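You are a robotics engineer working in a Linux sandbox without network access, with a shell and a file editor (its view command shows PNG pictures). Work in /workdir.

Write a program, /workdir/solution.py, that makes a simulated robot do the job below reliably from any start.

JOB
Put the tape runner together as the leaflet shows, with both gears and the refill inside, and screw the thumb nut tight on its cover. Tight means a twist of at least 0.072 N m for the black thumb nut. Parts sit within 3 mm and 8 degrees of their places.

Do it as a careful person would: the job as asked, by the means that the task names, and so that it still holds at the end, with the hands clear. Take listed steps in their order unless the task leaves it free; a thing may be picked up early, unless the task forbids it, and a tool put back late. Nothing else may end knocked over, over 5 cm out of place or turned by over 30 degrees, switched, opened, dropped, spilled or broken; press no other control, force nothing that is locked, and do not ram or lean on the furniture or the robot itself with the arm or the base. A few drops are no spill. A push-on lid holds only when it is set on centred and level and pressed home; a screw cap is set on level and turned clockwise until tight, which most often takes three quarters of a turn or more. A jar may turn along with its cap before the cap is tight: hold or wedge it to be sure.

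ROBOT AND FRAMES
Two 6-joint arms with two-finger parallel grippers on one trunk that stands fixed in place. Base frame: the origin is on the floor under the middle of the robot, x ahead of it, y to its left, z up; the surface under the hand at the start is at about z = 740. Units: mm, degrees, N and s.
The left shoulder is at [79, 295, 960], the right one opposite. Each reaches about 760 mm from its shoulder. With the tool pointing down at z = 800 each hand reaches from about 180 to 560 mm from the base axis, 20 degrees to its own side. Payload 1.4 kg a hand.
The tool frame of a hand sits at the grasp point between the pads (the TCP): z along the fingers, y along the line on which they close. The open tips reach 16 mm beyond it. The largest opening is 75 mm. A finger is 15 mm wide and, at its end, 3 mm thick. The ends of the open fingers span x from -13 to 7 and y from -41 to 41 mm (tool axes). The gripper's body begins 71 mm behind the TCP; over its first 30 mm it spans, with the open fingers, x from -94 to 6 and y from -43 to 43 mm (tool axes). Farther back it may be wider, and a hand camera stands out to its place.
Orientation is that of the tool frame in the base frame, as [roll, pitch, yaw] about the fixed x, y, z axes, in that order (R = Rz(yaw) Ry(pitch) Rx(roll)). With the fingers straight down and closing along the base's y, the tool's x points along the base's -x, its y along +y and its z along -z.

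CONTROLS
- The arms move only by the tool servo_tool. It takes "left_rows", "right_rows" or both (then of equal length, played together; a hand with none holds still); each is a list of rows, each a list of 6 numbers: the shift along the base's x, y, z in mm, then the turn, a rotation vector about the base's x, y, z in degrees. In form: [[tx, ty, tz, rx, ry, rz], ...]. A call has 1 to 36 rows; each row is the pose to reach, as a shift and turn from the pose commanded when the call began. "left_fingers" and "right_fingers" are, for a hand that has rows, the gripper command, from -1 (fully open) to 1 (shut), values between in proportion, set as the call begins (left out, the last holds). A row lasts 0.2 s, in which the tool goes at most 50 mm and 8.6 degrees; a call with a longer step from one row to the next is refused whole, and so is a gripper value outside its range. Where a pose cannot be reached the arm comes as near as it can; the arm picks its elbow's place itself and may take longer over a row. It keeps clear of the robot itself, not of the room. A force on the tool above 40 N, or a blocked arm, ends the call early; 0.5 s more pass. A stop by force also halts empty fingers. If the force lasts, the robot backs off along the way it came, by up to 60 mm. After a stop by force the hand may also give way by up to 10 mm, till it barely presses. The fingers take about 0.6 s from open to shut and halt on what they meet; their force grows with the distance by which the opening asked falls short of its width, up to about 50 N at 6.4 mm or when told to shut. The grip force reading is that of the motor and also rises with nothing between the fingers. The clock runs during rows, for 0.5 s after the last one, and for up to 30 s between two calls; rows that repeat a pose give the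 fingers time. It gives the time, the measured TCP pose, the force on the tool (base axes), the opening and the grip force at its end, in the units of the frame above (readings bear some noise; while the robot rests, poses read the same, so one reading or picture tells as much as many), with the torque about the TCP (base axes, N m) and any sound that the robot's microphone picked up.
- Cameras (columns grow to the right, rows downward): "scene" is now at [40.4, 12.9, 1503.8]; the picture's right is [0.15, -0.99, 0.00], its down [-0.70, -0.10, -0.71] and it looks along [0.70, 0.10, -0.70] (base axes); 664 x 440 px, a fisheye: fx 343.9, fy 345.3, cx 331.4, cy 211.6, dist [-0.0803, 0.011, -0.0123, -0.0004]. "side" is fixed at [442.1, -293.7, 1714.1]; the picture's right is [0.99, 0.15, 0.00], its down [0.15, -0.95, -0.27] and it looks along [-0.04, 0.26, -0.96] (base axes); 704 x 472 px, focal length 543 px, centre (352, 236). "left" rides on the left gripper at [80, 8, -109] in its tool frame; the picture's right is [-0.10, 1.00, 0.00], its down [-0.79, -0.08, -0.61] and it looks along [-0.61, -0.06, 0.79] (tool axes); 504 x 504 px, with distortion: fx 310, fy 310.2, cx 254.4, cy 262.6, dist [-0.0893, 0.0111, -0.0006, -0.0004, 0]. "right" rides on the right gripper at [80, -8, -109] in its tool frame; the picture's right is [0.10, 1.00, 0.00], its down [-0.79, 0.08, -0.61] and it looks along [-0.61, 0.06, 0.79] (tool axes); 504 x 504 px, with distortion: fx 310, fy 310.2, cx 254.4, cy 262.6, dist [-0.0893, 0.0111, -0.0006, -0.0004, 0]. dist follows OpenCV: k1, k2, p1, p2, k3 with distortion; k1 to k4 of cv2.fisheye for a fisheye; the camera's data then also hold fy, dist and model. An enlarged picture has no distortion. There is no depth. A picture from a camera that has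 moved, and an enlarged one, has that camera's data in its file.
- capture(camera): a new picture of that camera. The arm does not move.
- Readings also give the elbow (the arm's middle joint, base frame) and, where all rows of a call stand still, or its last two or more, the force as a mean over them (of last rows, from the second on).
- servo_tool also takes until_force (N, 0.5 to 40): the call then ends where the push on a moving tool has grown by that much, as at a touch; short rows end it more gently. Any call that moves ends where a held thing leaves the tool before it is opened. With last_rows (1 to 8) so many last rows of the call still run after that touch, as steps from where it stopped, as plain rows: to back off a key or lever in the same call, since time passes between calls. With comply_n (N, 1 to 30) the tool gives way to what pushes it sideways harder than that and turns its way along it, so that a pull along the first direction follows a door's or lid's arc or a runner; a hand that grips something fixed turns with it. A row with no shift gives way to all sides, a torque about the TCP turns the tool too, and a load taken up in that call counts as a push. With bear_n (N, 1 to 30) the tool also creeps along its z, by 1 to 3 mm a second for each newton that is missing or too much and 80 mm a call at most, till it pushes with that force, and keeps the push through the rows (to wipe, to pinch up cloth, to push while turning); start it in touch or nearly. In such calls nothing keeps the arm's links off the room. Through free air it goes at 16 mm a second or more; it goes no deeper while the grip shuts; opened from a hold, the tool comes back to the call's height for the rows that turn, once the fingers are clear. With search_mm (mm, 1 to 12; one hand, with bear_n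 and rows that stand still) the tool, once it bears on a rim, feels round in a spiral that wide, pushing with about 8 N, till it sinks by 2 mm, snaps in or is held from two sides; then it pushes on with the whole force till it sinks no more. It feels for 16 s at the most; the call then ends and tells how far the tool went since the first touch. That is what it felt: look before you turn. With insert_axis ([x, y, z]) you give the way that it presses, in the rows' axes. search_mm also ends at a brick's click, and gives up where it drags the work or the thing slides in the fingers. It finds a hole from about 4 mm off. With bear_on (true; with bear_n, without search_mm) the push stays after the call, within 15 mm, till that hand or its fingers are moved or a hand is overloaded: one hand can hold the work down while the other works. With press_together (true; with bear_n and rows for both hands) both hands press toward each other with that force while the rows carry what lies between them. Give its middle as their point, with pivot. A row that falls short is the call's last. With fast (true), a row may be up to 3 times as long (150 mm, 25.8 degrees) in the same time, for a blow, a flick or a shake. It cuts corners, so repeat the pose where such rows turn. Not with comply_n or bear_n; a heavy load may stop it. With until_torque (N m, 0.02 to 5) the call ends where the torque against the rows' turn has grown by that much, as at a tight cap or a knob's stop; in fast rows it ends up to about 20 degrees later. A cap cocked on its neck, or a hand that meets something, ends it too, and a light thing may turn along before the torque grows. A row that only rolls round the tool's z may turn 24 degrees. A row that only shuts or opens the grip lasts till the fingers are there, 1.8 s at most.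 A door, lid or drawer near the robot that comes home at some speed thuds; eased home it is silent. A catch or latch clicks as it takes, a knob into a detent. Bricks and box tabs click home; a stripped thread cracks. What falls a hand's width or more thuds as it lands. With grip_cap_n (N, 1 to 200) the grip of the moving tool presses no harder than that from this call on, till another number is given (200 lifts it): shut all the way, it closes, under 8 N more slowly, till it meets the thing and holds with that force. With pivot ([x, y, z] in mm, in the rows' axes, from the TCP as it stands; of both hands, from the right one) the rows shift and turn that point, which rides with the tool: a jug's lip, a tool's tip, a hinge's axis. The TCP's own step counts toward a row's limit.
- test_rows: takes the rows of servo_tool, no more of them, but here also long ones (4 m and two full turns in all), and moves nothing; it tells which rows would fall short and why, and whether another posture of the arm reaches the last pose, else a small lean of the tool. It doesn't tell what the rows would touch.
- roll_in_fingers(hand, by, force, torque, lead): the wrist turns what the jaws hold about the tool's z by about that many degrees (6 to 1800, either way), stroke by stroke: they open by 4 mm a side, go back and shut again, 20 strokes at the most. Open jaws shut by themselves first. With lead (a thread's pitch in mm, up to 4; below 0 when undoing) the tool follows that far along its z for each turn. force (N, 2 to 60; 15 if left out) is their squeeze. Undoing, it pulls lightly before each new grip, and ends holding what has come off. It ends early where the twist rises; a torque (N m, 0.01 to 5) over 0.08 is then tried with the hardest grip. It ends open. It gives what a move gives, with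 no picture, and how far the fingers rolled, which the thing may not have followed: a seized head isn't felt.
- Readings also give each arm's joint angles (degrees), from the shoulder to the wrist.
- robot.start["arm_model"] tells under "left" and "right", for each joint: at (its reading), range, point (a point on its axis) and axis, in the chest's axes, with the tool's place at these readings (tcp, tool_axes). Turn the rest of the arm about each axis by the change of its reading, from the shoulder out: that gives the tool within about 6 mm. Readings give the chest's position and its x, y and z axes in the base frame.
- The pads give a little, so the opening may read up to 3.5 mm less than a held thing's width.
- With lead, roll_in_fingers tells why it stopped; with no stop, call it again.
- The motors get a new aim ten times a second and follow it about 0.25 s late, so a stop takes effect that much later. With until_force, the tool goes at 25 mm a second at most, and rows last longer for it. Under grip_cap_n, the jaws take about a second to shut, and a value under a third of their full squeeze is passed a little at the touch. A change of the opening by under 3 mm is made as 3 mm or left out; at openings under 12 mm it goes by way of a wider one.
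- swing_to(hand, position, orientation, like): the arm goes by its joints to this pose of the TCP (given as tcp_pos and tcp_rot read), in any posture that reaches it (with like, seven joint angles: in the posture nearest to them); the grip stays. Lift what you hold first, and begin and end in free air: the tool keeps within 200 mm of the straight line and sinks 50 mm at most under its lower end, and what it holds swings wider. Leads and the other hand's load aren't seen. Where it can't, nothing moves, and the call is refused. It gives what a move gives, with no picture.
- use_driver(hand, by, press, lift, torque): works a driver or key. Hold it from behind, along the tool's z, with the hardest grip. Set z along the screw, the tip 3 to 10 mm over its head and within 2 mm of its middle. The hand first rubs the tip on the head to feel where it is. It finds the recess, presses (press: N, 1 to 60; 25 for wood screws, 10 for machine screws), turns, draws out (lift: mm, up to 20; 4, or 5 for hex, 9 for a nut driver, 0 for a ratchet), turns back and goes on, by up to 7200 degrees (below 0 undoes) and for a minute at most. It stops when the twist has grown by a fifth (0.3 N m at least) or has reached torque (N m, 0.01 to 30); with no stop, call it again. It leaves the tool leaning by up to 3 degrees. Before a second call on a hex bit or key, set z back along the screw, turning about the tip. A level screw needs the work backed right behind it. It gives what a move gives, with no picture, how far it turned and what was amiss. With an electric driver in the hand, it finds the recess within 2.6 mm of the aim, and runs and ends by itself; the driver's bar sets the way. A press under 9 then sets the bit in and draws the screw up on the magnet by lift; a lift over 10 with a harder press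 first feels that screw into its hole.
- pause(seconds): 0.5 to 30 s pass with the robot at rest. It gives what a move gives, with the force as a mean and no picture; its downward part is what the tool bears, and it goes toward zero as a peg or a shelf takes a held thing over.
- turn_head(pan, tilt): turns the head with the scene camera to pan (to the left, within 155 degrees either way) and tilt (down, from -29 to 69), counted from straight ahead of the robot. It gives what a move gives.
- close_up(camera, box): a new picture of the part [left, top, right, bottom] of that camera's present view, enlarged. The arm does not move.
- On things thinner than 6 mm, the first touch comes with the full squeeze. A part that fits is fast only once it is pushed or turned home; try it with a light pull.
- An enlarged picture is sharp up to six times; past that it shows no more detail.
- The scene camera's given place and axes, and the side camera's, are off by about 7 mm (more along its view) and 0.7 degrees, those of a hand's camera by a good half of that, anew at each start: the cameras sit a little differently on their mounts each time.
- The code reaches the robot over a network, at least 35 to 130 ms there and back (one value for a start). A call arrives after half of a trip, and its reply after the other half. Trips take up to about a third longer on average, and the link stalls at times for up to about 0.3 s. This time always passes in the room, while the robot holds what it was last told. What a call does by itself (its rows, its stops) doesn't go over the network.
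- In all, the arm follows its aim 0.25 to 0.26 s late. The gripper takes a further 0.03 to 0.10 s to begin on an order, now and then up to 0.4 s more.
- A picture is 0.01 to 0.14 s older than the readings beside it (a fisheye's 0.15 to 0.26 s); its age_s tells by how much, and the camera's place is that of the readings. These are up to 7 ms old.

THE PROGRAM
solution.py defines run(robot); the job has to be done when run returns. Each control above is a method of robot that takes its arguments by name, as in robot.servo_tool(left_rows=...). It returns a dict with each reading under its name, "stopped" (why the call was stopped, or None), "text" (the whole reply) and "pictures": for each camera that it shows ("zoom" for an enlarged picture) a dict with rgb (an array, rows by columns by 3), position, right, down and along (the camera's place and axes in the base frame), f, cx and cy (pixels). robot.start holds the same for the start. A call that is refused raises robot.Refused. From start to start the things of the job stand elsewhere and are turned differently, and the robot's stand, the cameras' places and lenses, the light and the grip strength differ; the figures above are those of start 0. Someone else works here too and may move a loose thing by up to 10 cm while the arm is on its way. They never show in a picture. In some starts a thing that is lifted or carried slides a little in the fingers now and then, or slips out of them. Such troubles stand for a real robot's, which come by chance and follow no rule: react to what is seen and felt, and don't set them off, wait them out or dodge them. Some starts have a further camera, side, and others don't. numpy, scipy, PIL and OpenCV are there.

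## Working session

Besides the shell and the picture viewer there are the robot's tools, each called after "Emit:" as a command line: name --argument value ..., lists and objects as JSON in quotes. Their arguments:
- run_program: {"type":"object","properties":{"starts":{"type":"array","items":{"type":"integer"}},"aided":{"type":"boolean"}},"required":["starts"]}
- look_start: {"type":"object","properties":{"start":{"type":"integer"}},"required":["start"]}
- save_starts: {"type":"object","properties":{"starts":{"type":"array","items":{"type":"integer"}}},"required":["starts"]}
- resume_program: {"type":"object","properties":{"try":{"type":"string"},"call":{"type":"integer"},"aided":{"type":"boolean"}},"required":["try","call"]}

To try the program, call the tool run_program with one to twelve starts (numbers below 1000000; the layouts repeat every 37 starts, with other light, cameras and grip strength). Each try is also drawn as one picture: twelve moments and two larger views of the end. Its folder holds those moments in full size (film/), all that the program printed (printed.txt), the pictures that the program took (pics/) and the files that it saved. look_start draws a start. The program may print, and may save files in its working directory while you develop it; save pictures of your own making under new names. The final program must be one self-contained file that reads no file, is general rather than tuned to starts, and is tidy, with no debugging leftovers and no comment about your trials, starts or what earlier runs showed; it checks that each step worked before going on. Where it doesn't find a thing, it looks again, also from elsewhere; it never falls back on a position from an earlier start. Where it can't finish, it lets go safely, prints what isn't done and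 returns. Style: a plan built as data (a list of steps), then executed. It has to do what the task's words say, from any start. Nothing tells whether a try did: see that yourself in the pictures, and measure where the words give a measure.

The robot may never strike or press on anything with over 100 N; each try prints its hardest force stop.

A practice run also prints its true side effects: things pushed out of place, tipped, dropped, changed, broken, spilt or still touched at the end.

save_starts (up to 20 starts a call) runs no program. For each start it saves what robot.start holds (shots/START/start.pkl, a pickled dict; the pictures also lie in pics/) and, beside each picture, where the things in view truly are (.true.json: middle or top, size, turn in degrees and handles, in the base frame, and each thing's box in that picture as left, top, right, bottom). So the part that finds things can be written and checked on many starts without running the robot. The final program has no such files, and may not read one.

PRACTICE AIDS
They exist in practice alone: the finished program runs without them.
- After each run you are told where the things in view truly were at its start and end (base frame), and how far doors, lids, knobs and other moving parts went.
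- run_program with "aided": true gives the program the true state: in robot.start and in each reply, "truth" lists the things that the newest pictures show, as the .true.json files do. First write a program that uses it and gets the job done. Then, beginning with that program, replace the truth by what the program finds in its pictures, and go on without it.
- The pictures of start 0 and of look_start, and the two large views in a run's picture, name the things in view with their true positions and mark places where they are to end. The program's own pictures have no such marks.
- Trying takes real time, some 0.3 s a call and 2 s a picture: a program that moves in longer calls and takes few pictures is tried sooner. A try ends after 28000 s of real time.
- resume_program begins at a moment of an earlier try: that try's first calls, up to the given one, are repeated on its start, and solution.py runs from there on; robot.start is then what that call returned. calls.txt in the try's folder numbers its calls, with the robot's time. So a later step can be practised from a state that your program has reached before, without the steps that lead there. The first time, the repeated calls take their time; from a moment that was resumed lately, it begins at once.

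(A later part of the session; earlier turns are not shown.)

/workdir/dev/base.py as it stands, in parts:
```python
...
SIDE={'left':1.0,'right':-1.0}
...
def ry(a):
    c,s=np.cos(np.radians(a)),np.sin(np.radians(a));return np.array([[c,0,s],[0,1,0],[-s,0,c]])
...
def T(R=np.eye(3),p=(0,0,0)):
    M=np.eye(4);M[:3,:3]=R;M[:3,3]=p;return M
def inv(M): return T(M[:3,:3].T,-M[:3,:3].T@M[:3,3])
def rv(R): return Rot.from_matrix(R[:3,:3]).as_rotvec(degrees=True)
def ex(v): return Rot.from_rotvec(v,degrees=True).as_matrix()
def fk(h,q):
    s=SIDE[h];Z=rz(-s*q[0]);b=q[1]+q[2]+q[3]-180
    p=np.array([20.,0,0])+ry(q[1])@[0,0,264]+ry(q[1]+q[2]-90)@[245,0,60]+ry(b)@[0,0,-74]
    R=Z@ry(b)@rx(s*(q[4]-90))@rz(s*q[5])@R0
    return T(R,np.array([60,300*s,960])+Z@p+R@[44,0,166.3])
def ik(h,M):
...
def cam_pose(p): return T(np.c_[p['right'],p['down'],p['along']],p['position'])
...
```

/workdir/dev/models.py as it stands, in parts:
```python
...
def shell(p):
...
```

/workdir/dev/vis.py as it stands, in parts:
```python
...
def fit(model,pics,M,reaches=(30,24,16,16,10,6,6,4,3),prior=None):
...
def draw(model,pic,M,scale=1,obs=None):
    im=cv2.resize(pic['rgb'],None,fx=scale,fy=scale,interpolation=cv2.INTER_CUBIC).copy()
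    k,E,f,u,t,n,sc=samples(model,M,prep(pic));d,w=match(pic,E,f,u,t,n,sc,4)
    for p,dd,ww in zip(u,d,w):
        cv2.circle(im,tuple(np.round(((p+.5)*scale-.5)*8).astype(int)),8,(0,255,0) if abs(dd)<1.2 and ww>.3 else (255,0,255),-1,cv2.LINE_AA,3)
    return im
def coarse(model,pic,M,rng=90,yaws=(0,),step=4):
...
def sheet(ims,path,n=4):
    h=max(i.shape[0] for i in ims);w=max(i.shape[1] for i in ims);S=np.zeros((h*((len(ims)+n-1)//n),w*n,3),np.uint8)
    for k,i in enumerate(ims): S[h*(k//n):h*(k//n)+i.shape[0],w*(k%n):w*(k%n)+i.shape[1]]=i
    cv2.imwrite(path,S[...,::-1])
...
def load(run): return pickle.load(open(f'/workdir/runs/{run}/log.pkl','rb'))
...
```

```bash
cd /workdir; cat dev/vis.py dev/models.py; cat solution.py
```

```text
from base import *
MIX={'red':(1,-1.25,0),'blue':(-1,0,1),'teal':(-1,.6,.4),'yellow':(0,1,-1.2),'white':(0,0,1),'tape':(0,0,-1),
     'dark':(-.6,-.4,0),'light':(.33,.34,.33),'dim':(-.33,-.34,-.33),'any':(.33,.34,.33)}
FN=list(MIX);MIXM=np.array([MIX[k] for k in FN],np.float32);ANY=FN.index('any')
def arc(x,y,r,a0,a1,n):
    a=np.radians(a0+(a1-a0)*(np.arange(n)+.5)/n);N=np.c_[np.cos(a),np.sin(a)]
    return N*r+[x,y],N
def circle(x,y,r,n): return arc(x,y,r,0,360,n)
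def drop(r0,x1,r1,n,nose=True,back=True,t0=0,t1=1):
    a=np.degrees(np.arccos((r0-r1)/x1));parts=[]
    if back: parts.append(arc(0,0,r0,a,360-a,3*n))
    if nose: parts.append(arc(x1,0,r1,-a,a,n))
    t=(t0+(t1-t0)*(np.arange(2*n)+.5)/(2*n))[:,None]
    for s in (1,-1):
        N=np.array([np.cos(np.radians(a)),s*np.sin(np.radians(a))])
        parts.append(((1-t)*r0*N+t*(r1*N+[x1,0]),np.tile(N,(2*n,1))))
    return np.vstack([p for p,_ in parts]),np.vstack([q for _,q in parts])
def edge(shape,z,near,far,comb=0):
    P,N=shape;n=len(P);ix=lambda f:FN.index(f) if f else -1
    return np.c_[P,np.full(n,z),N,np.zeros(n),-N[:,1],N[:,0],np.zeros(n),np.full(n,ix(near)),np.full(n,ix(far)),np.full(n,comb)]
def flank(x,y,r,z0,z1,f,n,eye):
    v=eye[:2]-[x,y];d=np.hypot(*v);b=np.arctan2(v[1],v[0]);a=np.arccos(min(1,r/d));rows=[]
    for s in (1,-1):
        c,sn=np.cos(b+s*a),np.sin(b+s*a)
        rows+=[[x+r*c,y+r*sn,z,c,sn,0,0,0,1,FN.index(f),FN.index(f),0] for z in np.linspace(z0,z1,n)]
    return np.array(rows)
def blocked(P,eye,solids):
    hid=np.zeros(len(P),bool);D=eye-P
    for (x0,y0,r0,x1,r1,z0,z1) in solids:
        dz=np.where(np.abs(D[:,2])<1e-6,1e-6,D[:,2]);ta=(z0-P[:,2])/dz;tb=(z1-P[:,2])/dz
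        lo=np.clip(np.minimum(ta,tb),0,1);hi=np.clip(np.maximum(ta,tb),0,1)
        t=lo[:,None]+(hi-lo)[:,None]*np.linspace(0,1,14)
        x=P[:,:1]+t*D[:,:1]-x0;y=P[:,1:2]+t*D[:,1:2]-y0
        if x1:
            k=(r0-r1)/x1;u=np.clip(x-np.abs(y)*k/np.sqrt(1-k*k),0,x1);sd=np.hypot(x-u,y)-(r0-k*u)
        else: sd=np.hypot(x,y)-r0
        hid|=(sd.min(1)<-0.25)&((hi-lo)*np.abs(dz)>0.1)
    return hid
def pix(pic,X): return X[:,:2]/X[:,2:]*pic['f']+[pic['cx'],pic['cy']]
def prep(pic):
    if 'img' not in pic: pic['img']=cv2.GaussianBlur(pic['rgb'].astype(np.float32),(0,0),0.8)
    return pic
def samples(model,M,pic,detail=True):
    eye=inv(M)[:3,3];E,solids=model(eye)
    facing=((eye-E[:,:3])*E[:,3:6]).sum(1)>0
    f=np.where(facing,E[:,9],E[:,10]).astype(int)
    keep=(f>=0)&~blocked(E[:,:3],eye,solids)
    if not detail: keep&=f!=ANY
    X=E[:,:3]@M[:3,:3].T+M[:3,3];u=pix(pic,X);H,W=pic['rgb'].shape[:2]
    t=pix(pic,X+0.01*E[:,6:9]@M[:3,:3].T)-u;sc=np.linalg.norm(t,axis=1)*100;t/=sc[:,None]/100
    n=np.c_[t[:,1],-t[:,0]];n*=np.sign(((pix(pic,X+0.01*E[:,3:6]@M[:3,:3].T)-u)*n).sum(1))[:,None]
    keep&=(u>4).all(1)&(u<[W-5,H-5]).all(1)&(X[:,2]>10)
    if 'mask' in pic:
        k=np.flatnonzero(keep);keep[k]=~pic['mask'][u[k,1].astype(int),u[k,0].astype(int)]
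    k=np.flatnonzero(keep)
    return k,E[k],f[k],u[k],t[k],n[k],sc[k]
def match(pic,E,f,u,t,n,sc,reach):
    step=max(1.0,reach/14);m=int(np.ceil(reach/step))+2;s=np.arange(-m,m+1)*step
    span=np.where(E[:,11]>0,E[:,11]*sc,2.0);a=np.linspace(-1,1,9)
    Q=u[:,None,None]+n[:,None,None]*s[None,:,None,None]+(t*span[:,None])[:,None,None]*a[None,None,:,None]
    Q=Q.reshape(len(u),-1,2).astype(np.float32)
    V=cv2.remap(pic['img'],Q[...,0],Q[...,1],cv2.INTER_LINEAR,borderMode=cv2.BORDER_REPLICATE)
    V=np.einsum('ijk,ik->ij',V,MIXM[f]).reshape(len(u),len(s),9)
    V=np.where(E[:,11:12]>0,V.max(2),V.mean(2))
    G=(V[:,:-2]-V[:,2:]);G[f==ANY]=np.abs(G[f==ANY]);s=s[1:-1]
    peak=(G[:,1:-1]>=G[:,:-2])&(G[:,1:-1]>=G[:,2:])
    j=np.argmax(np.where(peak,G[:,1:-1]*np.exp(-.5*(s[1:-1]/(.8*reach))**2),0),1)+1;i=np.arange(len(u))
    g0,g1,g2=G[i,j-1],G[i,j],G[i,j+1];off=np.clip(.5*(g0-g2)/np.minimum(g0-2*g1+g2,-1e-6),-.6,.6)
    g=np.where(peak[i,j-1],g1,0)
    return s[j]+off*step,np.clip((g-3)/15,0,1)
def fit(model,pics,M,reaches=(30,24,16,16,10,6,6,4,3),prior=None):
    M=M.copy()
    for reach in reaches:
        obs=[]
        for pic in pics:
            k,E,f,u,t,n,sc=samples(model,M,prep(pic),reach<5)
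            if len(k)==0: continue
            d,w=match(pic,E,f,u,t,n,sc,reach);obs.append((pic,E[:,:3],u+n*d[:,None],n,w,k))
        for it in range(5):
            J=[];r=[];W=[]
            for pic,P,q,n,w,k in obs:
                A=P@M[:3,:3].T;X=A+M[:3,3];g=np.c_[n,-(n*X[:,:2]).sum(1)/X[:,2]]*pic['f']/X[:,2:]
                J.append(np.c_[g,np.cross(A,g)*np.pi/180]);r.append(((q-pix(pic,X))*n).sum(1));W.append(w)
            J=np.vstack(J);r=np.concatenate(r);W=np.concatenate(W)
            c=reach*(1.0,.7,.5,.4,.35)[it]+0.3;w=W/(1+(r/c)**2)**2
            Hm=J.T@(J*w[:,None])+np.diag([.02]*3+[.2]*3)*reach;d=np.linalg.solve(Hm,J.T@(w*r))
            M=T(ex(d[3:])@M[:3,:3],M[:3,3]+d[:3])
    return M,float((W*(np.abs(r)<1.5)).mean()),obs
def draw(model,pic,M,scale=1,obs=None):
    im=cv2.resize(pic['rgb'],None,fx=scale,fy=scale,interpolation=cv2.INTER_CUBIC).copy()
    k,E,f,u,t,n,sc=samples(model,M,prep(pic));d,w=match(pic,E,f,u,t,n,sc,4)
    for p,dd,ww in zip(u,d,w):
        cv2.circle(im,tuple(np.round(((p+.5)*scale-.5)*8).astype(int)),8,(0,255,0) if abs(dd)<1.2 and ww>.3 else (255,0,255),-1,cv2.LINE_AA,3)
    return im
def coarse(model,pic,M,rng=90,yaws=(0,),step=4):
    prep(pic);F=cv2.GaussianBlur(pic['img'],(0,0),2.5)@MIXM.T;H,W=F.shape[:2];best=(-1e9,None)
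    o=np.arange(-rng,rng+1,step);O=np.stack(np.meshgrid(o,o),-1).reshape(-1,1,2)
    for y in yaws:
        My=M@T(rz(y));k,E,f,u,t,n,sc=samples(model,My,pic);z=f!=ANY
        if z.sum()<10: continue
        z=np.flatnonzero(z)[::max(1,z.sum()//120)]
        def at(p):
            p=np.round(p+O).astype(int);return F[np.clip(p[...,1],0,H-1),np.clip(p[...,0],0,W-1),f[z]]
        S=np.clip(at(u[z]-5*n[z])-at(u[z]+5*n[z]),-30,50).mean(1);j=S.argmax()
        if S[j]>best[0]:
            Mb=My.copy();Mb[:2,3]+=O[j,0]*My[2,3]/pic['f'];best=(S[j],Mb)
    return best[1]
def sheet(ims,path,n=4):
    h=max(i.shape[0] for i in ims);w=max(i.shape[1] for i in ims);S=np.zeros((h*((len(ims)+n-1)//n),w*n,3),np.uint8)
    for k,i in enumerate(ims): S[h*(k//n):h*(k//n)+i.shape[0],w*(k%n):w*(k%n)+i.shape[1]]=i
    cv2.imwrite(path,S[...,::-1])
def bundle(make,par,free,views,rounds=4,reach=(6,4,3,3)):
    """views: list of [pics, M]"""
    from scipy.optimize import least_squares
    par=dict(par)
    for rd in range(rounds):
        model=make(par);data=[]
        for v in views:
            v[1],q,obs=fit(model,v[0],v[1],reaches=(reach[rd],reach[rd]));data.append(obs)
        def res(x):
            p=dict(par);p.update(zip(free,x[:len(free)]));m=make(p);out=[]
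            for i,(v,obs) in enumerate(zip(views,data)):
                d=x[len(free)+6*i:][:6];M=T(ex(d[3:])@v[1][:3,:3],v[1][:3,3]+d[:3]);E,_=m(inv(v[1])[:3,3])
                for pic,P,q,n,w,k in obs: out.append(((q-pix(pic,E[k,:3]@M[:3,:3].T+M[:3,3]))*n).sum(1)*np.sqrt(w))
            return np.r_[np.concatenate(out),0.3*x[len(free):],0.5*(x[:len(free)]-[par[k] for k in free])]
        s=least_squares(res,np.r_[[par[k] for k in free],np.zeros(6*len(views))],loss='cauchy',f_scale=0.7 if rd else 2,max_nfev=12)
        par.update(zip(free,s.x))
        for i,v in enumerate(views):
            d=s.x[len(free)+6*i:][:6];v[1]=T(ex(d[3:])@v[1][:3,:3],v[1][:3,3]+d[:3])
        print({k:round(float(v),2) for k,v in par.items()},'med',np.median(np.abs(s.fun)).round(3))
    return par
def load(run): return pickle.load(open(f'/workdir/runs/{run}/log.pkl','rb'))
def groups(log,prefix):
    out=[]
    for e in log:
        if e['tag'].startswith(prefix):
            if out and np.linalg.norm(out[-1][0]['pic']['position']-e['pic']['position'])<1: out[-1].append(e)
            else: out.append([e])
    return out
from vis import *
P_SHELL=dict(R=27,X=70.4,r=12.8,t=2.5,lipR=24.56,lipr=10.55,lipz=7.3,w=1.4,px=31.1,pz=15.2,pr=2.15,sz=19.5,sr=3,tr=2.55)
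def shell(p):
    def m(eye):
        E=[edge(drop(p['R'],p['X'],p['r'],14),0,'dark',None),edge(drop(p['R'],p['X'],p['r'],14),p['t'],None,'dark'),
           edge(drop(p['lipR'],p['X'],p['lipr'],12,nose=False,t1=.85),p['lipz'],'any','dark'),
           edge(drop(p['lipR']-p['w'],p['X'],p['lipr']-p['w'],12,nose=False,t1=.85),p['lipz'],'any','any'),
           edge(circle(p['px'],0,p['pr'],20),p['pz'],'light','light'),
           edge(circle(0,0,p['sr'],24),p['sz'],'light',None),
           flank(0,0,p['tr'],p['sz']+2.5,25,'light',6,eye),flank(0,0,p['sr'],9,p['sz']-2,'any',6,eye),flank(p['px'],0,p['pr'],8,p['pz']-2,'any',4,eye)]
        return np.vstack(E),[(0,0,3,0,0,2,p['sz']-.2),(0,0,2.5,0,0,19,27),(p['px'],0,2,0,0,2,p['pz']-.5),(0,0,p['lipR'],p['X']-8,p['lipr']+1.5,2,p['lipz']-.1)]
    return m
P_RED=dict(R=18.5,t=3,hr=6.5,H=14,c=1.5,cr=5.2,b=3.3,Rf=18.5)
P_BLUE=dict(R=11.5,t=3,hr=5.3,H=14,c=1.5,cr=4.2,b=2.4,Rf=11.5)
def gear(col):
  def make(p):
    def m(eye):
        E=[edge(circle(0,0,p['Rf'],90),0,col,None,1.0),edge(circle(0,0,p['R'],90),p['t'],None,col,1.0),
           edge(circle(0,0,p['hr'],36),p['H']-p['c'],'any','any'),edge(circle(0,0,p['cr'],30),p['H'],'any','any'),
           edge(circle(0,0,p['b'],36),p['H'],'tint_'+col,'tint_'+col) if 0 else edge(circle(0,0,p['b'],36),p['H'],'any','any'),
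           edge(circle(0,0,p['hr'],30),p['t'],'any',None),flank(0,0,p['hr'],p['t']+1,p['H']-p['c']-1,'any',8,eye)]
        return np.vstack(E),[(0,0,p['hr'],0,0,p['t'],p['H']-p['c']-.1),(0,0,p['cr'],0,0,p['t'],p['H']-.1)]
    return m
  return make
P_REFILL=dict(R=17.5,H=10,c=9,b=7,X=31,r=10.5,c2=8.3,b2=6,nx=86,nr=3.5,z0=1,nz=10,sw=2,sz=10,Hc=10)
def strip(x0,x1,w,n):
    x=np.linspace(x0,x1,n);return np.vstack([np.c_[x,x*0+w],np.c_[x,x*0-w]]),np.vstack([np.tile([0,1.],(n,1)),np.tile([0,-1.],(n,1))])
def refill(p):
    def m(eye):
        E=[edge(circle(0,0,p['R'],70),p['H'],'any','yellow'),edge(arc(0,0,p['R'],85,300,40),p['z0'],'yellow',None),
           edge(circle(0,0,p['c'],44),p['H'],'white','white'),edge(circle(0,0,p['b'],36),p['Hc'],'dim','dim'),
           edge(circle(p['X'],0,p['r'],44),p['H'],'any','yellow'),
           edge(circle(p['X'],0,p['c2'],40),p['H'],'white','white'),edge(circle(p['X'],0,p['b2'],32),p['Hc'],'dim','dim'),
           edge(circle(p['nx'],0,p['nr'],24),p['nz'],'dark','dark'),edge(strip(46,79,p['sw'],14),p['sz'],'any','white')]
        return np.vstack(E),[(0,0,p['R'],0,0,1,p['H']-.1),(p['X'],0,p['r'],0,0,1,p['H']-.1)]
    return m
P_COVER=dict(R=27,X=70.4,r=12.8,H=18,b=3.2,Rf=27,rf=12.8)
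def cover(p):
    def m(eye):
        E=[edge(drop(p['R'],p['X'],p['r'],18),p['H'],'any','teal'),edge(drop(p['Rf'],p['X'],p['rf'],18,nose=False,t1=.78),0,'teal',None),
           edge(circle(0,0,p['b'],30),p['H'],'any','any'),flank(0,0,p['R'],2,p['H']-2,'teal',8,eye)]
        E[3]=E[3][E[3][:,3]<0.15]
        return np.vstack(E),[(0,0,p['R'],p['X'],p['r'],p['H']-1.5,p['H']-.1)]
    return m
P_NUT=dict(R=11,H=10,b=2.7,c=3.4,cz=.7,g=7,g2=6.2,gz=.5,Rf=11)
def nut(p):
    def m(eye):
        E=[edge(circle(0,0,p['R'],70),p['H'],None,'dark',.8),edge(circle(0,0,p['Rf'],70),0,'dark',None,.8),
           edge(circle(0,0,p['c'],24),p['H'],'any','any'),edge(circle(0,0,p['b'],24),p['H']-p['cz'],None,'any'),
           edge(circle(0,0,p['g'],40),p['H'],'any','any'),flank(0,0,p['R'],1,p['H']-1,'dark',8,eye),
           edge(circle(0,0,p['R']-.3,60),p['H'],'any',None)]
        return np.vstack(E),[]
    return m
import sys; sys.path.insert(0,'/workdir/dev')
from base import *
def still(g): g.call('pause',seconds=0.6)
def run(robot):
    g=Rig(robot)
    tr={t['name']:t for t in g.call('capture',camera='side')['truth']}
    try:
        for h in SIDE: g.joint(h,T(tool(20*SIDE[h]),[270,430*SIDE[h],900]),hold=2)
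        g.call('turn_head',pan=0,tilt=55)
        r=g.call('capture',camera='scene');g.keep('scene',r['pictures']['scene'],'scene',truth=r['truth'])
        tr.update({t['name']:t for t in r['truth']})
        S=np.array(tr['grey runner shell']['centre'])
        for h in SIDE:
            g.joint(h,T(tool(-20*SIDE[h]),[340,200*SIDE[h],830]),hold=2)
            for f in (-1,-0.2,0.6):
                r=g.call('servo_tool',**{h+'_rows':[[0]*6]*4,h+'_fingers':f})
                M=g.pose(h);w=r[h+'_width']
                g.zoom(h,(M@[0,0,0,1])[:3],95,'fingers')
                if f!=-0.2:
                    for s in (-1,1): g.zoom(h,(M@[0,s*w/2,8,1])[:3],38,'tip')
            g.call('servo_tool',**{h+'_rows':[[0]*6]*2,h+'_fingers':-1})
            for dy,lean,z in ((0,0,810),(0,15,810),(0,35,810),(0,10,860),(-45,10,800),(-95,5,810),(-90,30,810),(-50,35,810),(0,20,795),(45,10,800),(95,5,810),(90,30,810),(50,35,810),(0,15,810)):
                if view(g,h,S,dy,lean,zmin=z,d0=120,tiltrow=-0.3):
                    still(g);g.zoom(h,S,150,'shell')
            M=g.pose(h);M[2,3]=880;g.line(h,M)
            g.joint(h,T(tool(20*SIDE[h]),[270,430*SIDE[h],900]),hold=2)
        print(tr)
    finally: g.save()
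```

```bash
cd /workdir/dev; cat geo.py; cat > a7.py <<'E'
from models import *
import sys
run=sys.argv[1]
D=load(run);log=D['log']
P=dict(R=27,X=70.2,r=12.96,t=2.46,lipR=24.47,lipr=10.54,lipz=7.2,w=1.36,px=31.15,pz=15.2,pr=2.2,sz=19.6,sr=3,tr=2.55)
m=shell(P)
tr={t['name']:t for t in log[0]['truth']};s=tr['grey runner shell'];print(s)
S=T(rz(-90),[s['centre'][0],s['centre'][1]+28,749])
out=[];ims=[]
for e in log:
    if e['tag']!='shell':continue
    p=e['pic'];M0=inv(cam_pose(p))@S
    best=None
    Mc=coarse(m,p,M0,rng=100,yaws=(-6,-3,0,3,6))
    for dz in (0,-8,8):
        M1=Mc.copy();M1[:3,3]*=1+dz/np.linalg.norm(M1[:3,3])
        M,q,obs=fit(m,[p],M1)
        if best is None or q>best[1]:best=(M,q)
    M,q=best
    C=S@inv(M);C0=cam_pose(p);h=e['cam']
    print(h,np.round(np.array(e['read'][h+'_joint angles'])[[0,1,3,4,5,6]]),'q %.2f'%q,'dp',C[:3,3]-C0[:3,3],'dr',rv(C[:3,:3]@C0[:3,:3].T),'obj',(C0@M)[:3,3]-S[:3,3])
    out.append(dict(h=h,read=e['read'],C=C,C0=C0,q=q,M=M));ims.append(cv2.resize(draw(m,p,M),None,fx=.6,fy=.6,interpolation=cv2.INTER_AREA))
pickle.dump(dict(v=out,mount=D['mount'],S=S),open(f'/workdir/v/{run}.pkl','wb'))
sheet(ims,f'/workdir/v/{run}.png',7)
E
python a7.py 007_start35; python a7.py 007_start8
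```

```text
import sys
from models import *
name=sys.argv[1]
def at(c,yaw,off): return T(rz(yaw),np.array(c,float)+rz(yaw)@[-off,0,0])
cfg={'shell':(shell,P_SHELL,{'005_start8':at([380,76,749],-90,28),'006_start16':at([380,76,749],-90,28)},['R']),
 'red':(gear('red'),P_RED,{'005_start8':at([260,-14,749],0,0)},['R']),
 'blue':(gear('blue'),P_BLUE,{'006_start16':at([223,-104,749],0,0)},['R']),
 'refill':(refill,P_REFILL,{'005_start8':at([437,314,749],-15,35.5),'006_start16':at([394,209,749],153,35.5)},['X','H']),
 'cover':(cover,P_COVER,{'005_start8':at([459,-43,749],-4,28)},['R']),
 'nut':(nut,P_NUT,{'005_start8':at([306,131,749],0,0)},['R'])}
make,par,runs,fixed=cfg[name]
views=[];ims=[];info=[]
for run,W in runs.items():
    for gr in groups(load(run)['log'],name):
        pics=[e['pic'] for e in gr if np.linalg.norm(e['pic']['position']-gr[0]['pic']['position'])<0.15];M=inv(cam_pose(pics[0]))@W
        M=coarse(make(par),pics[0],M,rng=100 if name in('shell','refill','cover') else 200,yaws=(-6,-3,0,3,6) if name in('shell','refill','cover') else (0,),step=4)
        M,q,_=fit(make(par),pics[:1],M);M,q,_=fit(make(par),pics,M,reaches=(10,6,4));views.append([pics,M]);info.append((gr[0],W));print(round(q,2),end=' ')
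par=bundle(make,par,[k for k in par if k not in fixed],views)
for (pics,M),(e,W) in zip(views,info):
    Wm=cam_pose(pics[0])@M;print(Wm[:3,3]-W[:3,3],rv(Wm@inv(W)),e['read'][e['cam']+'_joint angles'])
    for p in pics: ims.append(draw(make(par),p,M))
sheet(ims[:12],f'/workdir/v/g_{name}.png')
{'name': 'grey runner shell', 'centre': [430.0, 26.0, 762.0], 'size': [110.0, 54.0, 27.0], 'yaw': -90.0, 'tilt': 0, 'foot_top_z': [749.0, 776.0]}
left [37. 47. 77. 41. 90.  0.] q 0.80 dp [18.26  6.46  0.29] dr [6.72 4.27 1.1 ] obj [ -8.58 -24.36  10.06]
left [ 37.  30. 112.   3.  90.   0.] q 0.67 dp [17.24  8.37 -4.34] dr [6.18 4.6  1.81] obj [-12.06 -21.38  19.7 ]
left [36. 43. 72. 55. 90. -0.] q 0.85 dp [19.71  6.14  1.74] dr [6.68 4.11 1.14] obj [ -6.49 -31.19  11.13]
left [ 40.  54.  66.  52.  83. -42.] q 0.67 dp [16.29  4.04 -0.38] dr [6.78 3.37 1.02] obj [ -9.03 -20.71   7.21]
left [ 42.  48.  74.  58.  85. -90.] q 0.69 dp [12.61  2.99 -8.12] dr [6.5  2.8  0.99] obj [ -5.49 -19.88   9.16]
left [ 31.  51.  70.  62.  60. -97.] q 0.69 dp [ 7.21  1.71 -6.26] dr [6.26 4.58 0.56] obj [  0.81 -12.87   8.1 ]
left [ 30.  37.  99.  24.  61. -51.] q 0.81 dp [11.22  3.22 -4.67] dr [6.02 5.05 1.3 ] obj [ -5.68 -12.9   16.65]
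left [37. 46. 83. 32. 90.  0.] q 0.77 dp [18.79  8.71 -0.57] dr [6.63 4.38 1.46] obj [-10.99 -23.88  10.6 ]
left [34. 54. 66. 52. 96. 42.] q 0.82 dp [15.92 11.1  -4.83] dr [6.5  4.34 0.67] obj [ -5.19 -27.71   8.36]
left [31. 49. 72. 59. 95. 90.] q 0.78 dp [ 11.49  13.94 -15.93] dr [6.14 4.55 0.72] obj [  1.41 -30.76  12.05]
left [ 42.  52.  68.  63. 120.  97.] q 0.75 dp [ 13.84  21.51 -12.18] dr [6.71 2.94 0.53] obj [ -7.37 -34.85   4.25]
left [ 44.  37.  98.  24. 118.  52.] q 0.65 dp [17.69 18.19 -8.58] dr [6.69 3.47 1.02] obj [-11.36 -31.57  12.45]
left [37. 47. 77. 41. 90.  0.] q 0.79 dp [18.38  6.35  0.57] dr [6.72 4.25 1.1 ] obj [ -8.68 -24.39   9.75]
right [42. 55. 62. 48. 90.  0.] q 0.82 dp [-2.61  4.59 -8.39] dr [ 0.76 -3.17  1.18] obj [-3.25 -7.83  3.47]
right [ 42.  35. 104.   7.  90.   0.] q 0.69 dp [-1.48  4.98 -4.39] dr [ 0.58 -3.69  0.75] obj [-3.75 -7.37 -3.32]
right [41. 51. 57. 62. 90. -0.] q 0.84 dp [-4.76  5.92 -9.07] dr [ 0.86 -3.38  1.54] obj [ -4.39 -11.15   2.73]
right [39. 64. 47. 62. 97. 42.] q 0.82 dp [ -6.96   2.43 -10.35] dr [ 0.72 -3.22  1.73] obj [-0.07 -6.64  5.41]
right [36. 59. 55. 67. 95. 90.] q 0.85 dp [-9.01  2.37 -7.5 ] dr [ 0.45 -2.93  1.7 ] obj [ 0.01 -5.19  5.02]
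right [ 47.  62.  50.  72. 120.  97.] q 0.71 dp [-6.44  2.7  -6.43] dr [ 0.72 -2.52  1.58] obj [-0.39 -6.65  3.24]
right [ 48.  42.  88.  29. 119.  52.] q 0.75 dp [-3.61  3.36 -5.83] dr [ 0.41 -2.85  1.15] obj [-1.46 -6.96 -1.3 ]
right [42. 53. 70. 37. 90.  0.] q 0.77 dp [-3.97  6.23 -7.52] dr [ 0.58 -3.51  1.22] obj [-1.34 -8.85  2.48]
right [ 44.  64.  48.  61.  83. -42.] q 0.68 dp [-3.48  5.85 -7.18] dr [ 1.32 -3.41  1.45] obj [-2.11 -8.98  4.88]
right [ 47.  57.  57.  66.  85. -90.] q 0.60 dp [-0.26 11.1   0.25] dr [ 0.29 -1.2   1.93] obj [-1.07 -9.97  0.65]
right [ 36.  60.  53.  70.  60. -96.] q 0.74 dp [-4.2  11.01 -1.98] dr [ 1.41 -3.56  1.67] obj [  0.31 -11.26   4.75]
right [ 34.  42.  88.  29.  61. -52.] q 0.76 dp [-2.5   9.03 -1.55] dr [ 0.74 -4.47  1.26] obj [ -2.16 -10.16   0.27]
right [42. 55. 62. 48. 90.  0.] q 0.81 dp [-2.55  4.29 -8.18] dr [ 0.73 -3.23  1.16] obj [-3.6  -7.43  3.27]
{'name': 'grey runner shell', 'centre': [380.0, 76.0, 762.0], 'size': [110.0, 54.0, 27.0], 'yaw': -90.0, 'tilt': 0, 'foot_top_z': [749.0, 776.0]}
left [35. 48. 75. 57. 90.  0.] q 0.80 dp [-1.74  1.31 13.96] dr [3.27 1.35 1.52] obj [  5.58 -13.18 -11.71]
left [ 35.  33. 101.  31.  90.   0.] q 0.78 dp [-5.12  3.34 11.16] dr [3.18 2.23 1.85] obj [  9.77 -14.56  -5.57]
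left [ 36.  18. 131.  -4.  90.   0.] q 0.74 dp [-9.43  5.49  5.14] dr [2.48 2.98 2.25] obj [ 12.36 -14.8    3.92]
left [35. 27. 98. 46. 90.  0.] q 0.85 dp [-3.24  1.52 13.89] dr [3.32 2.35 1.69] obj [ 10.55 -16.94  -6.83]
left [ 39.  38.  94.  40.  84. -41.] q 0.68 dp [-4.52 13.37 12.63] dr [3.37 1.35 1.72] obj [  6.16 -23.05  -8.24]
left [ 42.  34.  99.  47.  85. -88.] q 0.66 dp [ 6.06 19.52  9.35] dr [3.01 1.84 1.34] obj [ -1.56 -27.45  -8.54]
left [ 28.  36.  96.  52.  60. -98.] q 0.71 dp [ 4.08 19.14  4.6 ] dr [3.46 3.37 0.89] obj [  1.44 -25.11  -3.41]
left [ 27.  24. 119.  17.  61. -53.] q 0.59 dp [-4.23 22.65  1.97] dr [0.72 5.33 1.76] obj [ 10.06 -24.4    0.95]
left [ 36.  32. 107.  21.  90.   0.] q 0.77 dp [-5.94  4.86  9.81] dr [2.91 2.38 2.11] obj [  9.79 -14.52  -4.25]
left [32. 39. 93. 41. 97. 42.] q 0.77 dp [ 0.6  -5.6   7.86] dr [3.34 1.87 1.39] obj [ 5.3  -5.33 -7.34]
left [28. 34. 98. 48. 95. 88.] q 0.72 dp [10.11 -5.38  2.24] dr [3.35 1.68 1.24] obj [-3.18 -5.38 -6.35]
left [ 42.  37.  94.  53. 120.  98.] q 0.71 dp [ 9.83 -2.57 -0.8 ] dr [3.35 0.52 1.07] obj [-6.34 -5.73 -6.09]
left [ 44.  25. 118.  17. 119.  53.] q 0.68 dp [-0.4   0.14  0.2 ] dr [2.84 1.07 1.51] obj [ 3.73 -8.93 -0.23]
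left [ 35.  33. 101.  31.  90.   0.] q 0.79 dp [-5.48  2.55 11.35] dr [3.14 2.24 1.82] obj [ 10.33 -13.84  -5.85]
right [50. 55. 61. 48. 90.  0.] q 0.78 dp [ 6.83 -2.18 -2.58] dr [0.2  1.35 0.82] obj [-1.86  0.93  3.42]
right [ 50.  35. 103.   8.  90.   0.] q 0.70 dp [ 5.6  -2.76  0.31] dr [-0.38  1.05  1.25] obj [-0.55  1.61  2.19]
right [50. 51. 57. 61. 90.  0.] q 0.79 dp [ 5.1  -0.17 -2.26] dr [0.32 1.36 0.84] obj [ 1.49 -1.95  3.2 ]
right [47. 65. 46. 62. 97. 42.] q 0.82 dp [ 5.28 -5.36 -2.  ] dr [0.63 1.45 0.82] obj [-1.17  2.77  3.43]
right [45. 58. 55. 67. 95. 90.] q 0.85 dp [ 2.04 -7.   -1.67] dr [0.64 0.89 0.6 ] obj [0.34 4.57 2.69]
right [ 56.  62.  50.  72. 120.  97.] q 0.76 dp [ 3.59 -7.97 -0.91] dr [0.24 1.76 0.56] obj [-0.55  6.52  4.14]
right [ 57.  43.  87.  29. 119.  52.] q 0.67 dp [ 4.5  -5.64 -0.4 ] dr [-0.46  1.55  0.96] obj [-1.03  4.16  4.46]
right [50. 53. 70. 37. 90.  0.] q 0.81 dp [ 5.02 -1.4  -2.08] dr [-0.04  1.17  1.13] obj [-0.5   0.37  3.29]
right [ 52.  63.  48.  61.  83. -42.] q 0.63 dp [ 2.97  0.75 -4.85] dr [-0.14  0.88  0.68] obj [ 0.47 -0.23  4.89]
right [ 55.  57.  58.  66.  85. -90.] q 0.78 dp [-1.03 -0.31 -7.63] dr [0.08 1.41 0.32] obj [5.31 0.43 6.03]
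right [ 44.  60.  53.  70.  60. -97.] q 0.66 dp [-1.63  1.98 -3.03] dr [0.59 0.9  0.61] obj [ 4.57 -2.13  0.38]
right [ 42.  42.  89.  28.  61. -51.] q 0.71 dp [ 2.43  1.22 -0.89] dr [0.19 0.83 1.21] obj [ 2.63 -0.94 -0.07]
right [50. 56. 61. 49. 90.  0.] q 0.77 dp [ 6.98 -1.85 -2.36] dr [0.13 1.39 0.79] obj [-1.99  0.8   3.41]
```

```bash
cd /workdir/dev; cat > a7b.py <<'E'
from base import *
from scipy.optimize import least_squares
def grav(h,q):
    # rough gravity torque per joint (N m) from point masses
    s=SIDE[h]
    def zs(q):
        b=q[1]+q[2]+q[3]-180
        e=ry(q[1])@[0,0,264];f=e+ry(q[1]+q[2]-90)@[245,0,60];M=fk(h,q)
        g=(M@[-44,0,-100,1])[2]
        return 9.81e-3*(1.0*e[2]/2+0.8*(e[2]+f[2])/2+0.4*f[2]+1.0*g)
    return np.array([(zs(q+np.eye(6)[i]*.01)-zs(q))/np.radians(.01) for i in range(6)])
for run in ('007_start35','007_start8'):
    D=pickle.load(open(f'/workdir/v/{run}.pkl','rb'));S=D['S']
    for h in SIDE:
        V=[v for v in D['v'] if v['h']==h and v['q']>.61]
        Q=[ik(h,v['C0']@inv(D['mount'][h])) for v in V];G=[grav(h,q) for q in Q]
        for mode in (0,1,2):
            def res(x,raw=False):
                out=[]
                for v,q,g in zip(V,Q,G):
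                    dq=x[:6].copy()
                    if mode==1: dq[1:5]-=x[12:16]*g[1:5]
                    C=fk(h,q+dq)@D['mount'][h]@T(ex(x[9:12]),x[6:9]);W=C@v['M']
                    if mode==2: W=T(ex(x[19:22]),x[16:19])@inv(S)@W;W=S@W
                    out.append(np.r_[(W@[20,0,10,1]-S@[20,0,10,1])[:3],rv(W@inv(S))*2])
                if raw: return np.array(out)
                return np.r_[np.ravel(out),x[:6]*.1,x[6:9]*.1,x[9:12]*.8,x[12:16]*.3,x[16:]*.1]
            s=least_squares(res,np.zeros(22),loss='soft_l1');r=res(s.x,True)
            print(run,h,mode,'dq',s.x[:6],'mt',s.x[6:12],'k',s.x[12:16] if mode==1 else s.x[16:] if mode==2 else '','rms',np.sqrt((r**2).mean(0))/[1,1,1,2,2,2])
            if mode==0: print(r[:,:3].T.round(1))
E
python a7b.py
```

```text
007_start35 left 0 dq [-1.3   6.03 -8.07  8.71  2.94 -0.71] mt [ 4.6   5.03  4.41  0.39 -0.08 -0.22] k  rms [2.9  2.68 2.06 0.32 0.35 0.3 ]
[[ 0.4  4.9 -1.2 -3.4 -3.4 -0.7  5.2 -0.2 -1.1 -0.5 -5.5  0.6  0.1]
 [ 0.9 -2.9 -0.3  0.6 -1.   5.6  2.1 -1.2  3.8  2.6 -0.7 -4.7  1. ]
 [ 0.   5.   1.  -1.2  0.5 -1.7  2.4 -0.  -2.1 -0.6 -0.7  3.7 -0.3]]
007_start35 left 1 dq [-1.34  9.56 -5.94  8.11  2.77 -0.78] mt [ 4.24  5.16  3.34  0.95 -0.01 -0.15] k [-0.38 -0.47  0.82 -4.62] rms [1.07 1.11 0.75 0.72 0.33 0.37]
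007_start35 left 2 dq [-0.68  0.03  0.11  6.56  2.1   1.04] mt [ 4.96 -0.14  7.19  0.18  0.4   0.09] k [ 7.46 22.49 -6.6   0.06  0.79 -1.22] rms [0.64 0.76 0.33 0.12 0.2  0.18]
007_start35 right 0 dq [ 1.23 -1.99  2.98 -3.47  1.22 -0.63] mt [ 0.07 -6.47  4.97 -0.4  -0.31 -0.25] k  rms [1.18 1.35 1.31 0.28 0.43 0.13]
[[-0.3 -1.8  1.1  2.  -0.2  1.6  0.5  0.8  0.9  1.3 -1.2 -0.5]
 [ 0.5 -0.6 -2.4  1.2  2.4  0.5 -2.  -0.8  1.4  0.9 -0.   0.9]
 [ 0.2 -2.9 -0.7  1.2  0.3  1.1 -1.2 -0.3  1.7  0.8 -2.  -0. ]]
007_start35 right 1 dq [ 1.22 -5.12  4.11 -3.46  1.18 -0.65] mt [ 0.24 -8.28  7.19 -0.44 -0.35 -0.29] k [ 0.25 -0.14  0.05  1.65] rms [0.77 1.1  0.35 0.33 0.3  0.16]
007_start35 right 2 dq [ 1.04  0.23  0.6  -3.62  0.92 -1.78] mt [ 0.05 -4.21  4.74 -0.13  0.06  0.01] k [ 5.02 -6.22  5.81  0.36 -0.12 -1.14] rms [0.64 0.72 0.25 0.09 0.17 0.14]
007_start8 left 0 dq [-1.09  2.09 -3.09  4.41  1.82  0.61] mt [ -6.23   0.61 -10.06  -0.1   -0.41  -0.09] k  rms [1.77 1.71 0.81 0.31 0.42 0.14]
[[-4.3  0.1  3.6 -0.5 -1.1 -0.6  0.2  0.3 -0.2  0.  -2.7  0.1  0.4]
 [ 1.9 -0.1 -1.2  0.5 -0.5 -0.4  3.3 -0.8  2.   1.5 -1.  -3.5  1. ]
 [-1.1  0.2  1.8  0.5 -0.3  0.2 -0.7 -0.2 -0.5 -0.1 -0.2  1.7  0. ]]
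007_start8 left 1 dq [-1.05  3.18 -1.39  4.22  1.79  0.63] mt [-6.2   0.45 -9.81  0.13 -0.4  -0.09] k [-0.15 -0.42  0.8  -2.08] rms [0.9  0.84 0.52 0.47 0.32 0.18]
007_start8 left 2 dq [-0.71 -1.12  2.07  2.14  1.48  1.96] mt [-5.99  0.12 -9.78 -0.21 -0.04  0.15] k [ 5.66 14.44 -0.6  -0.37  0.5  -1.05] rms [0.56 0.54 0.49 0.2  0.33 0.15]
007_start8 right 0 dq [-0.6   0.11  0.52 -0.08 -1.26 -1.2 ] mt [-0.76  2.47  3.4   0.17  0.23  0.18] k  rms [0.65 0.6  0.63 0.15 0.19 0.13]
[[-1.1 -0.5  0.7  0.8  0.2 -0.5  0.2  0.7 -0.7  0.6  0.4 -0.1 -1.1]
 [ 0.5  0.7 -1.3 -0.3 -0.5  0.3 -0.2 -0.5  0.8  0.3 -0.8  0.3  0.4]
 [-0.  -0.8 -0.8  0.4 -0.2  0.7  0.4 -0.   0.7  0.9 -0.7 -1.1 -0.1]]
007_start8 right 1 dq [-0.61 -1.02  2.46  0.13 -1.26 -1.2 ] mt [-0.71  1.37  4.07  0.13  0.23  0.17] k [ 0.11 -0.49  0.52  0.09] rms [0.67 0.53 0.53 0.13 0.19 0.13]
007_start8 right 2 dq [-0.84  0.15  0.73 -0.67 -1.86 -1.07] mt [-0.92  1.14  4.18  0.13  0.24  0.2 ] k [ 1.4  -0.97  2.14  0.28 -0.76  0.25] rms [0.67 0.46 0.31 0.12 0.18 0.16]
```

```bash
cd /workdir/dev; cat > a7c.py <<'E'
from base import *
from scipy.optimize import least_squares
for run in ('007_start35','007_start8'):
    D=pickle.load(open(f'/workdir/v/{run}.pkl','rb'));S=D['S']
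    for h in SIDE:
        V=[v for v in D['v'] if v['h']==h and v['q']>.61]
        Q=[ik(h,v['C0']@inv(D['mount'][h])) for v in V]
        for mode in (0,1,2):
            def res(x,raw=False):
                out=[]
                for v,q in zip(V,Q):
                    F=fk(h,q);F2=fk(h,q+x[:6])
                    if mode==0: F=T(F2[:3,:3],F[:3,3]+x[12:15])
                    if mode==1: F=T(F2[:3,:3],fk(h,q+x[15:21])[:3,3])
                    if mode==2: F=T(ex(x[:3])@F[:3,:3]@ex(x[3:6]),F[:3,3]+x[12:15])
                    W=F@D['mount'][h]@T(ex(x[9:12]),x[6:9])@v['M']
                    out.append(np.r_[(W@[20,0,10,1]-S@[20,0,10,1])[:3],rv(W@inv(S))*2])
                if raw: return np.array(out)
                return np.r_[np.ravel(out),x[:6]*.1,x[6:9]*.1,x[9:12]*.8,x[12:15]*.05,x[15:]*.3]
            s=least_squares(res,np.zeros(21),loss='soft_l1');r=res(s.x,True)
            print(run,h,mode,'dq',s.x[:6],'mt',s.x[6:12],'k',s.x[12:15] if mode!=1 else s.x[15:],'rms',np.sqrt((r**2).mean(0))/[1,1,1,2,2,2])
            if mode==0: print(r[:,:3].T.round(1))
E
python a7c.py
```

```text
007_start35 left 0 dq [0.51 2.36 2.36 2.36 2.74 1.01] mt [ 4.02 -7.81 12.44  0.18  0.37  0.15] k [ 6.77 17.    2.23] rms [1.2  0.96 4.19 0.11 0.21 0.26]
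[[ 0.5  1.2 -1.8 -0.9 -1.   0.5  1.5 -0.2  0.6 -0.  -3.   0.2  0.2]
 [ 0.6 -0.7  0.9 -0.5  0.1  1.5  0.3 -1.8  0.5 -1.8  0.1 -0.8  0.6]
 [ 0.8 10.7 -2.1 -1.  -1.9 -1.   7.5  3.  -1.  -0.1 -4.   4.4  0.6]]
007_start35 left 1 dq [0.26 2.34 2.35 2.35 2.76 0.81] mt [ 3.78 -6.14 11.57  0.21  0.31  0.12] k [-1.58 -0.17  0.15  1.07  1.88 -0.13] rms [0.96 0.91 3.45 0.12 0.2  0.26]
007_start35 left 2 dq [ 6.43  4.14 -1.17 -0.52 -0.17 -1.99] mt [ 4.46 -9.28 13.59  0.24  0.17 -0.02] k [ 6.81 16.83  4.29] rms [1.33 1.03 4.22 0.42 0.39 0.35]
007_start35 right 0 dq [-0.05 -1.   -1.   -1.    1.23 -1.85] mt [-1.35  0.08  1.79 -0.11  0.03  0.03] k [-2.51  7.34 -2.66] rms [0.67 0.78 2.11 0.08 0.16 0.14]
[[-0.6 -0.4  0.7  1.1 -0.3 -0.5  0.6  0.8 -1.   0.3  0.1 -0.8]
 [ 0.5  1.1 -1.4 -0.4  0.6 -0.7 -0.2 -0.8  1.  -0.5  0.   0.9]
 [-0.1 -5.1  0.4  1.2  1.2  0.6 -3.2 -1.4  1.5  2.2 -2.  -0.4]]
007_start35 right 1 dq [ 0.06 -0.99 -0.99 -0.99  1.22 -1.76] mt [-1.54 -0.38  2.13 -0.12  0.    0.01] k [ 1.22  0.02  0.52 -1.43  1.13  0.13] rms [0.77 0.79 1.37 0.08 0.17 0.14]
007_start35 right 2 dq [ 1.09 -3.11  0.15  0.03  0.04 -1.37] mt [-1.24  0.81  1.45 -0.03 -0.03 -0.02] k [-2.46  7.34 -3.32] rms [0.68 0.79 2.12 0.22 0.19 0.24]
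007_start8 left 0 dq [0.41 1.23 1.23 1.23 1.68 1.96] mt [-7.56 -4.19 -7.07 -0.24 -0.01  0.12] k [ 4.14 12.06  3.61] rms [1.43 1.15 2.14 0.21 0.32 0.13]
[[-3.4  0.1  2.5 -0.3 -0.8 -0.2  0.9  0.2  0.3  0.4 -2.6 -0.   0.5]
 [ 1.4 -0.2 -0.8  1.1 -0.7 -0.2  1.9 -1.2  1.1 -0.  -0.5 -2.4  0.8]
 [-2.4  0.7  5.9 -1.3 -0.6 -1.3 -0.1  1.7 -0.2  0.4 -2.4  2.3  0.5]]
007_start8 left 1 dq [0.27 1.21 1.21 1.21 1.7  1.83] mt [-7.77 -2.94 -7.71 -0.21 -0.04  0.11] k [-1.55 -0.63  0.43  0.63  0.68  0.05] rms [1.12 1.16 1.61 0.2  0.33 0.13]
007_start8 left 2 dq [ 3.43  2.06 -0.68 -0.39 -0.43 -2.38] mt [-7.17 -4.32 -6.35  0.15 -0.19 -0.03] k [ 4.19 11.99  4.97] rms [1.57 1.25 2.14 0.23 0.41 0.38]
007_start8 right 0 dq [-0.84  0.2   0.2   0.2  -1.19 -1.43] mt [-1.85  1.65  3.69  0.13  0.31  0.26] k [-0.65 -3.04 -2.45] rms [0.7  0.82 1.15 0.13 0.19 0.13]
[[-1.2  0.1  0.4  0.4 -0.  -0.6  0.3  0.7 -1.   0.6  0.1  0.5 -1.4]
 [ 0.4  1.1 -1.9 -0.5 -0.8  0.4  0.2 -0.3  0.6  0.2 -1.4  0.4  0.3]
 [ 0.  -0.5 -0.9  0.2 -0.8  1.6  1.6  0.2  0.9  1.5 -1.8 -2.  -0. ]]
007_start8 right 1 dq [-0.7   0.19  0.19  0.19 -1.15 -1.31] mt [-1.91  2.06  3.5   0.14  0.29  0.25] k [-0.9   0.01  0.67 -0.21 -2.17  0.05] rms [0.67 0.54 0.43 0.13 0.19 0.13]
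007_start8 right 2 dq [ 0.29  1.25 -1.12 -0.57  0.22 -1.88] mt [-1.07  1.21  3.67 -0.05 -0.01 -0.02] k [-0.67 -3.03 -2.42] rms [0.72 0.82 1.16 0.13 0.2  0.28]
```

```bash
cd /workdir/dev; cat > a7d.py <<'E'
from vis import *
ims=[]
for run,h in (('007_start35','left'),('007_start8','right')):
    D=load(run)
    L=[e for e in D['log'] if e['cam']==h and e['tag'] in('fingers','tip')]
    for i in (0,1,3,4): ims.append(L[i]['pic']['rgb'])
sheet(ims,'/workdir/v/f.png',4)
E
python a7d.py
```

```text
(no output)
```

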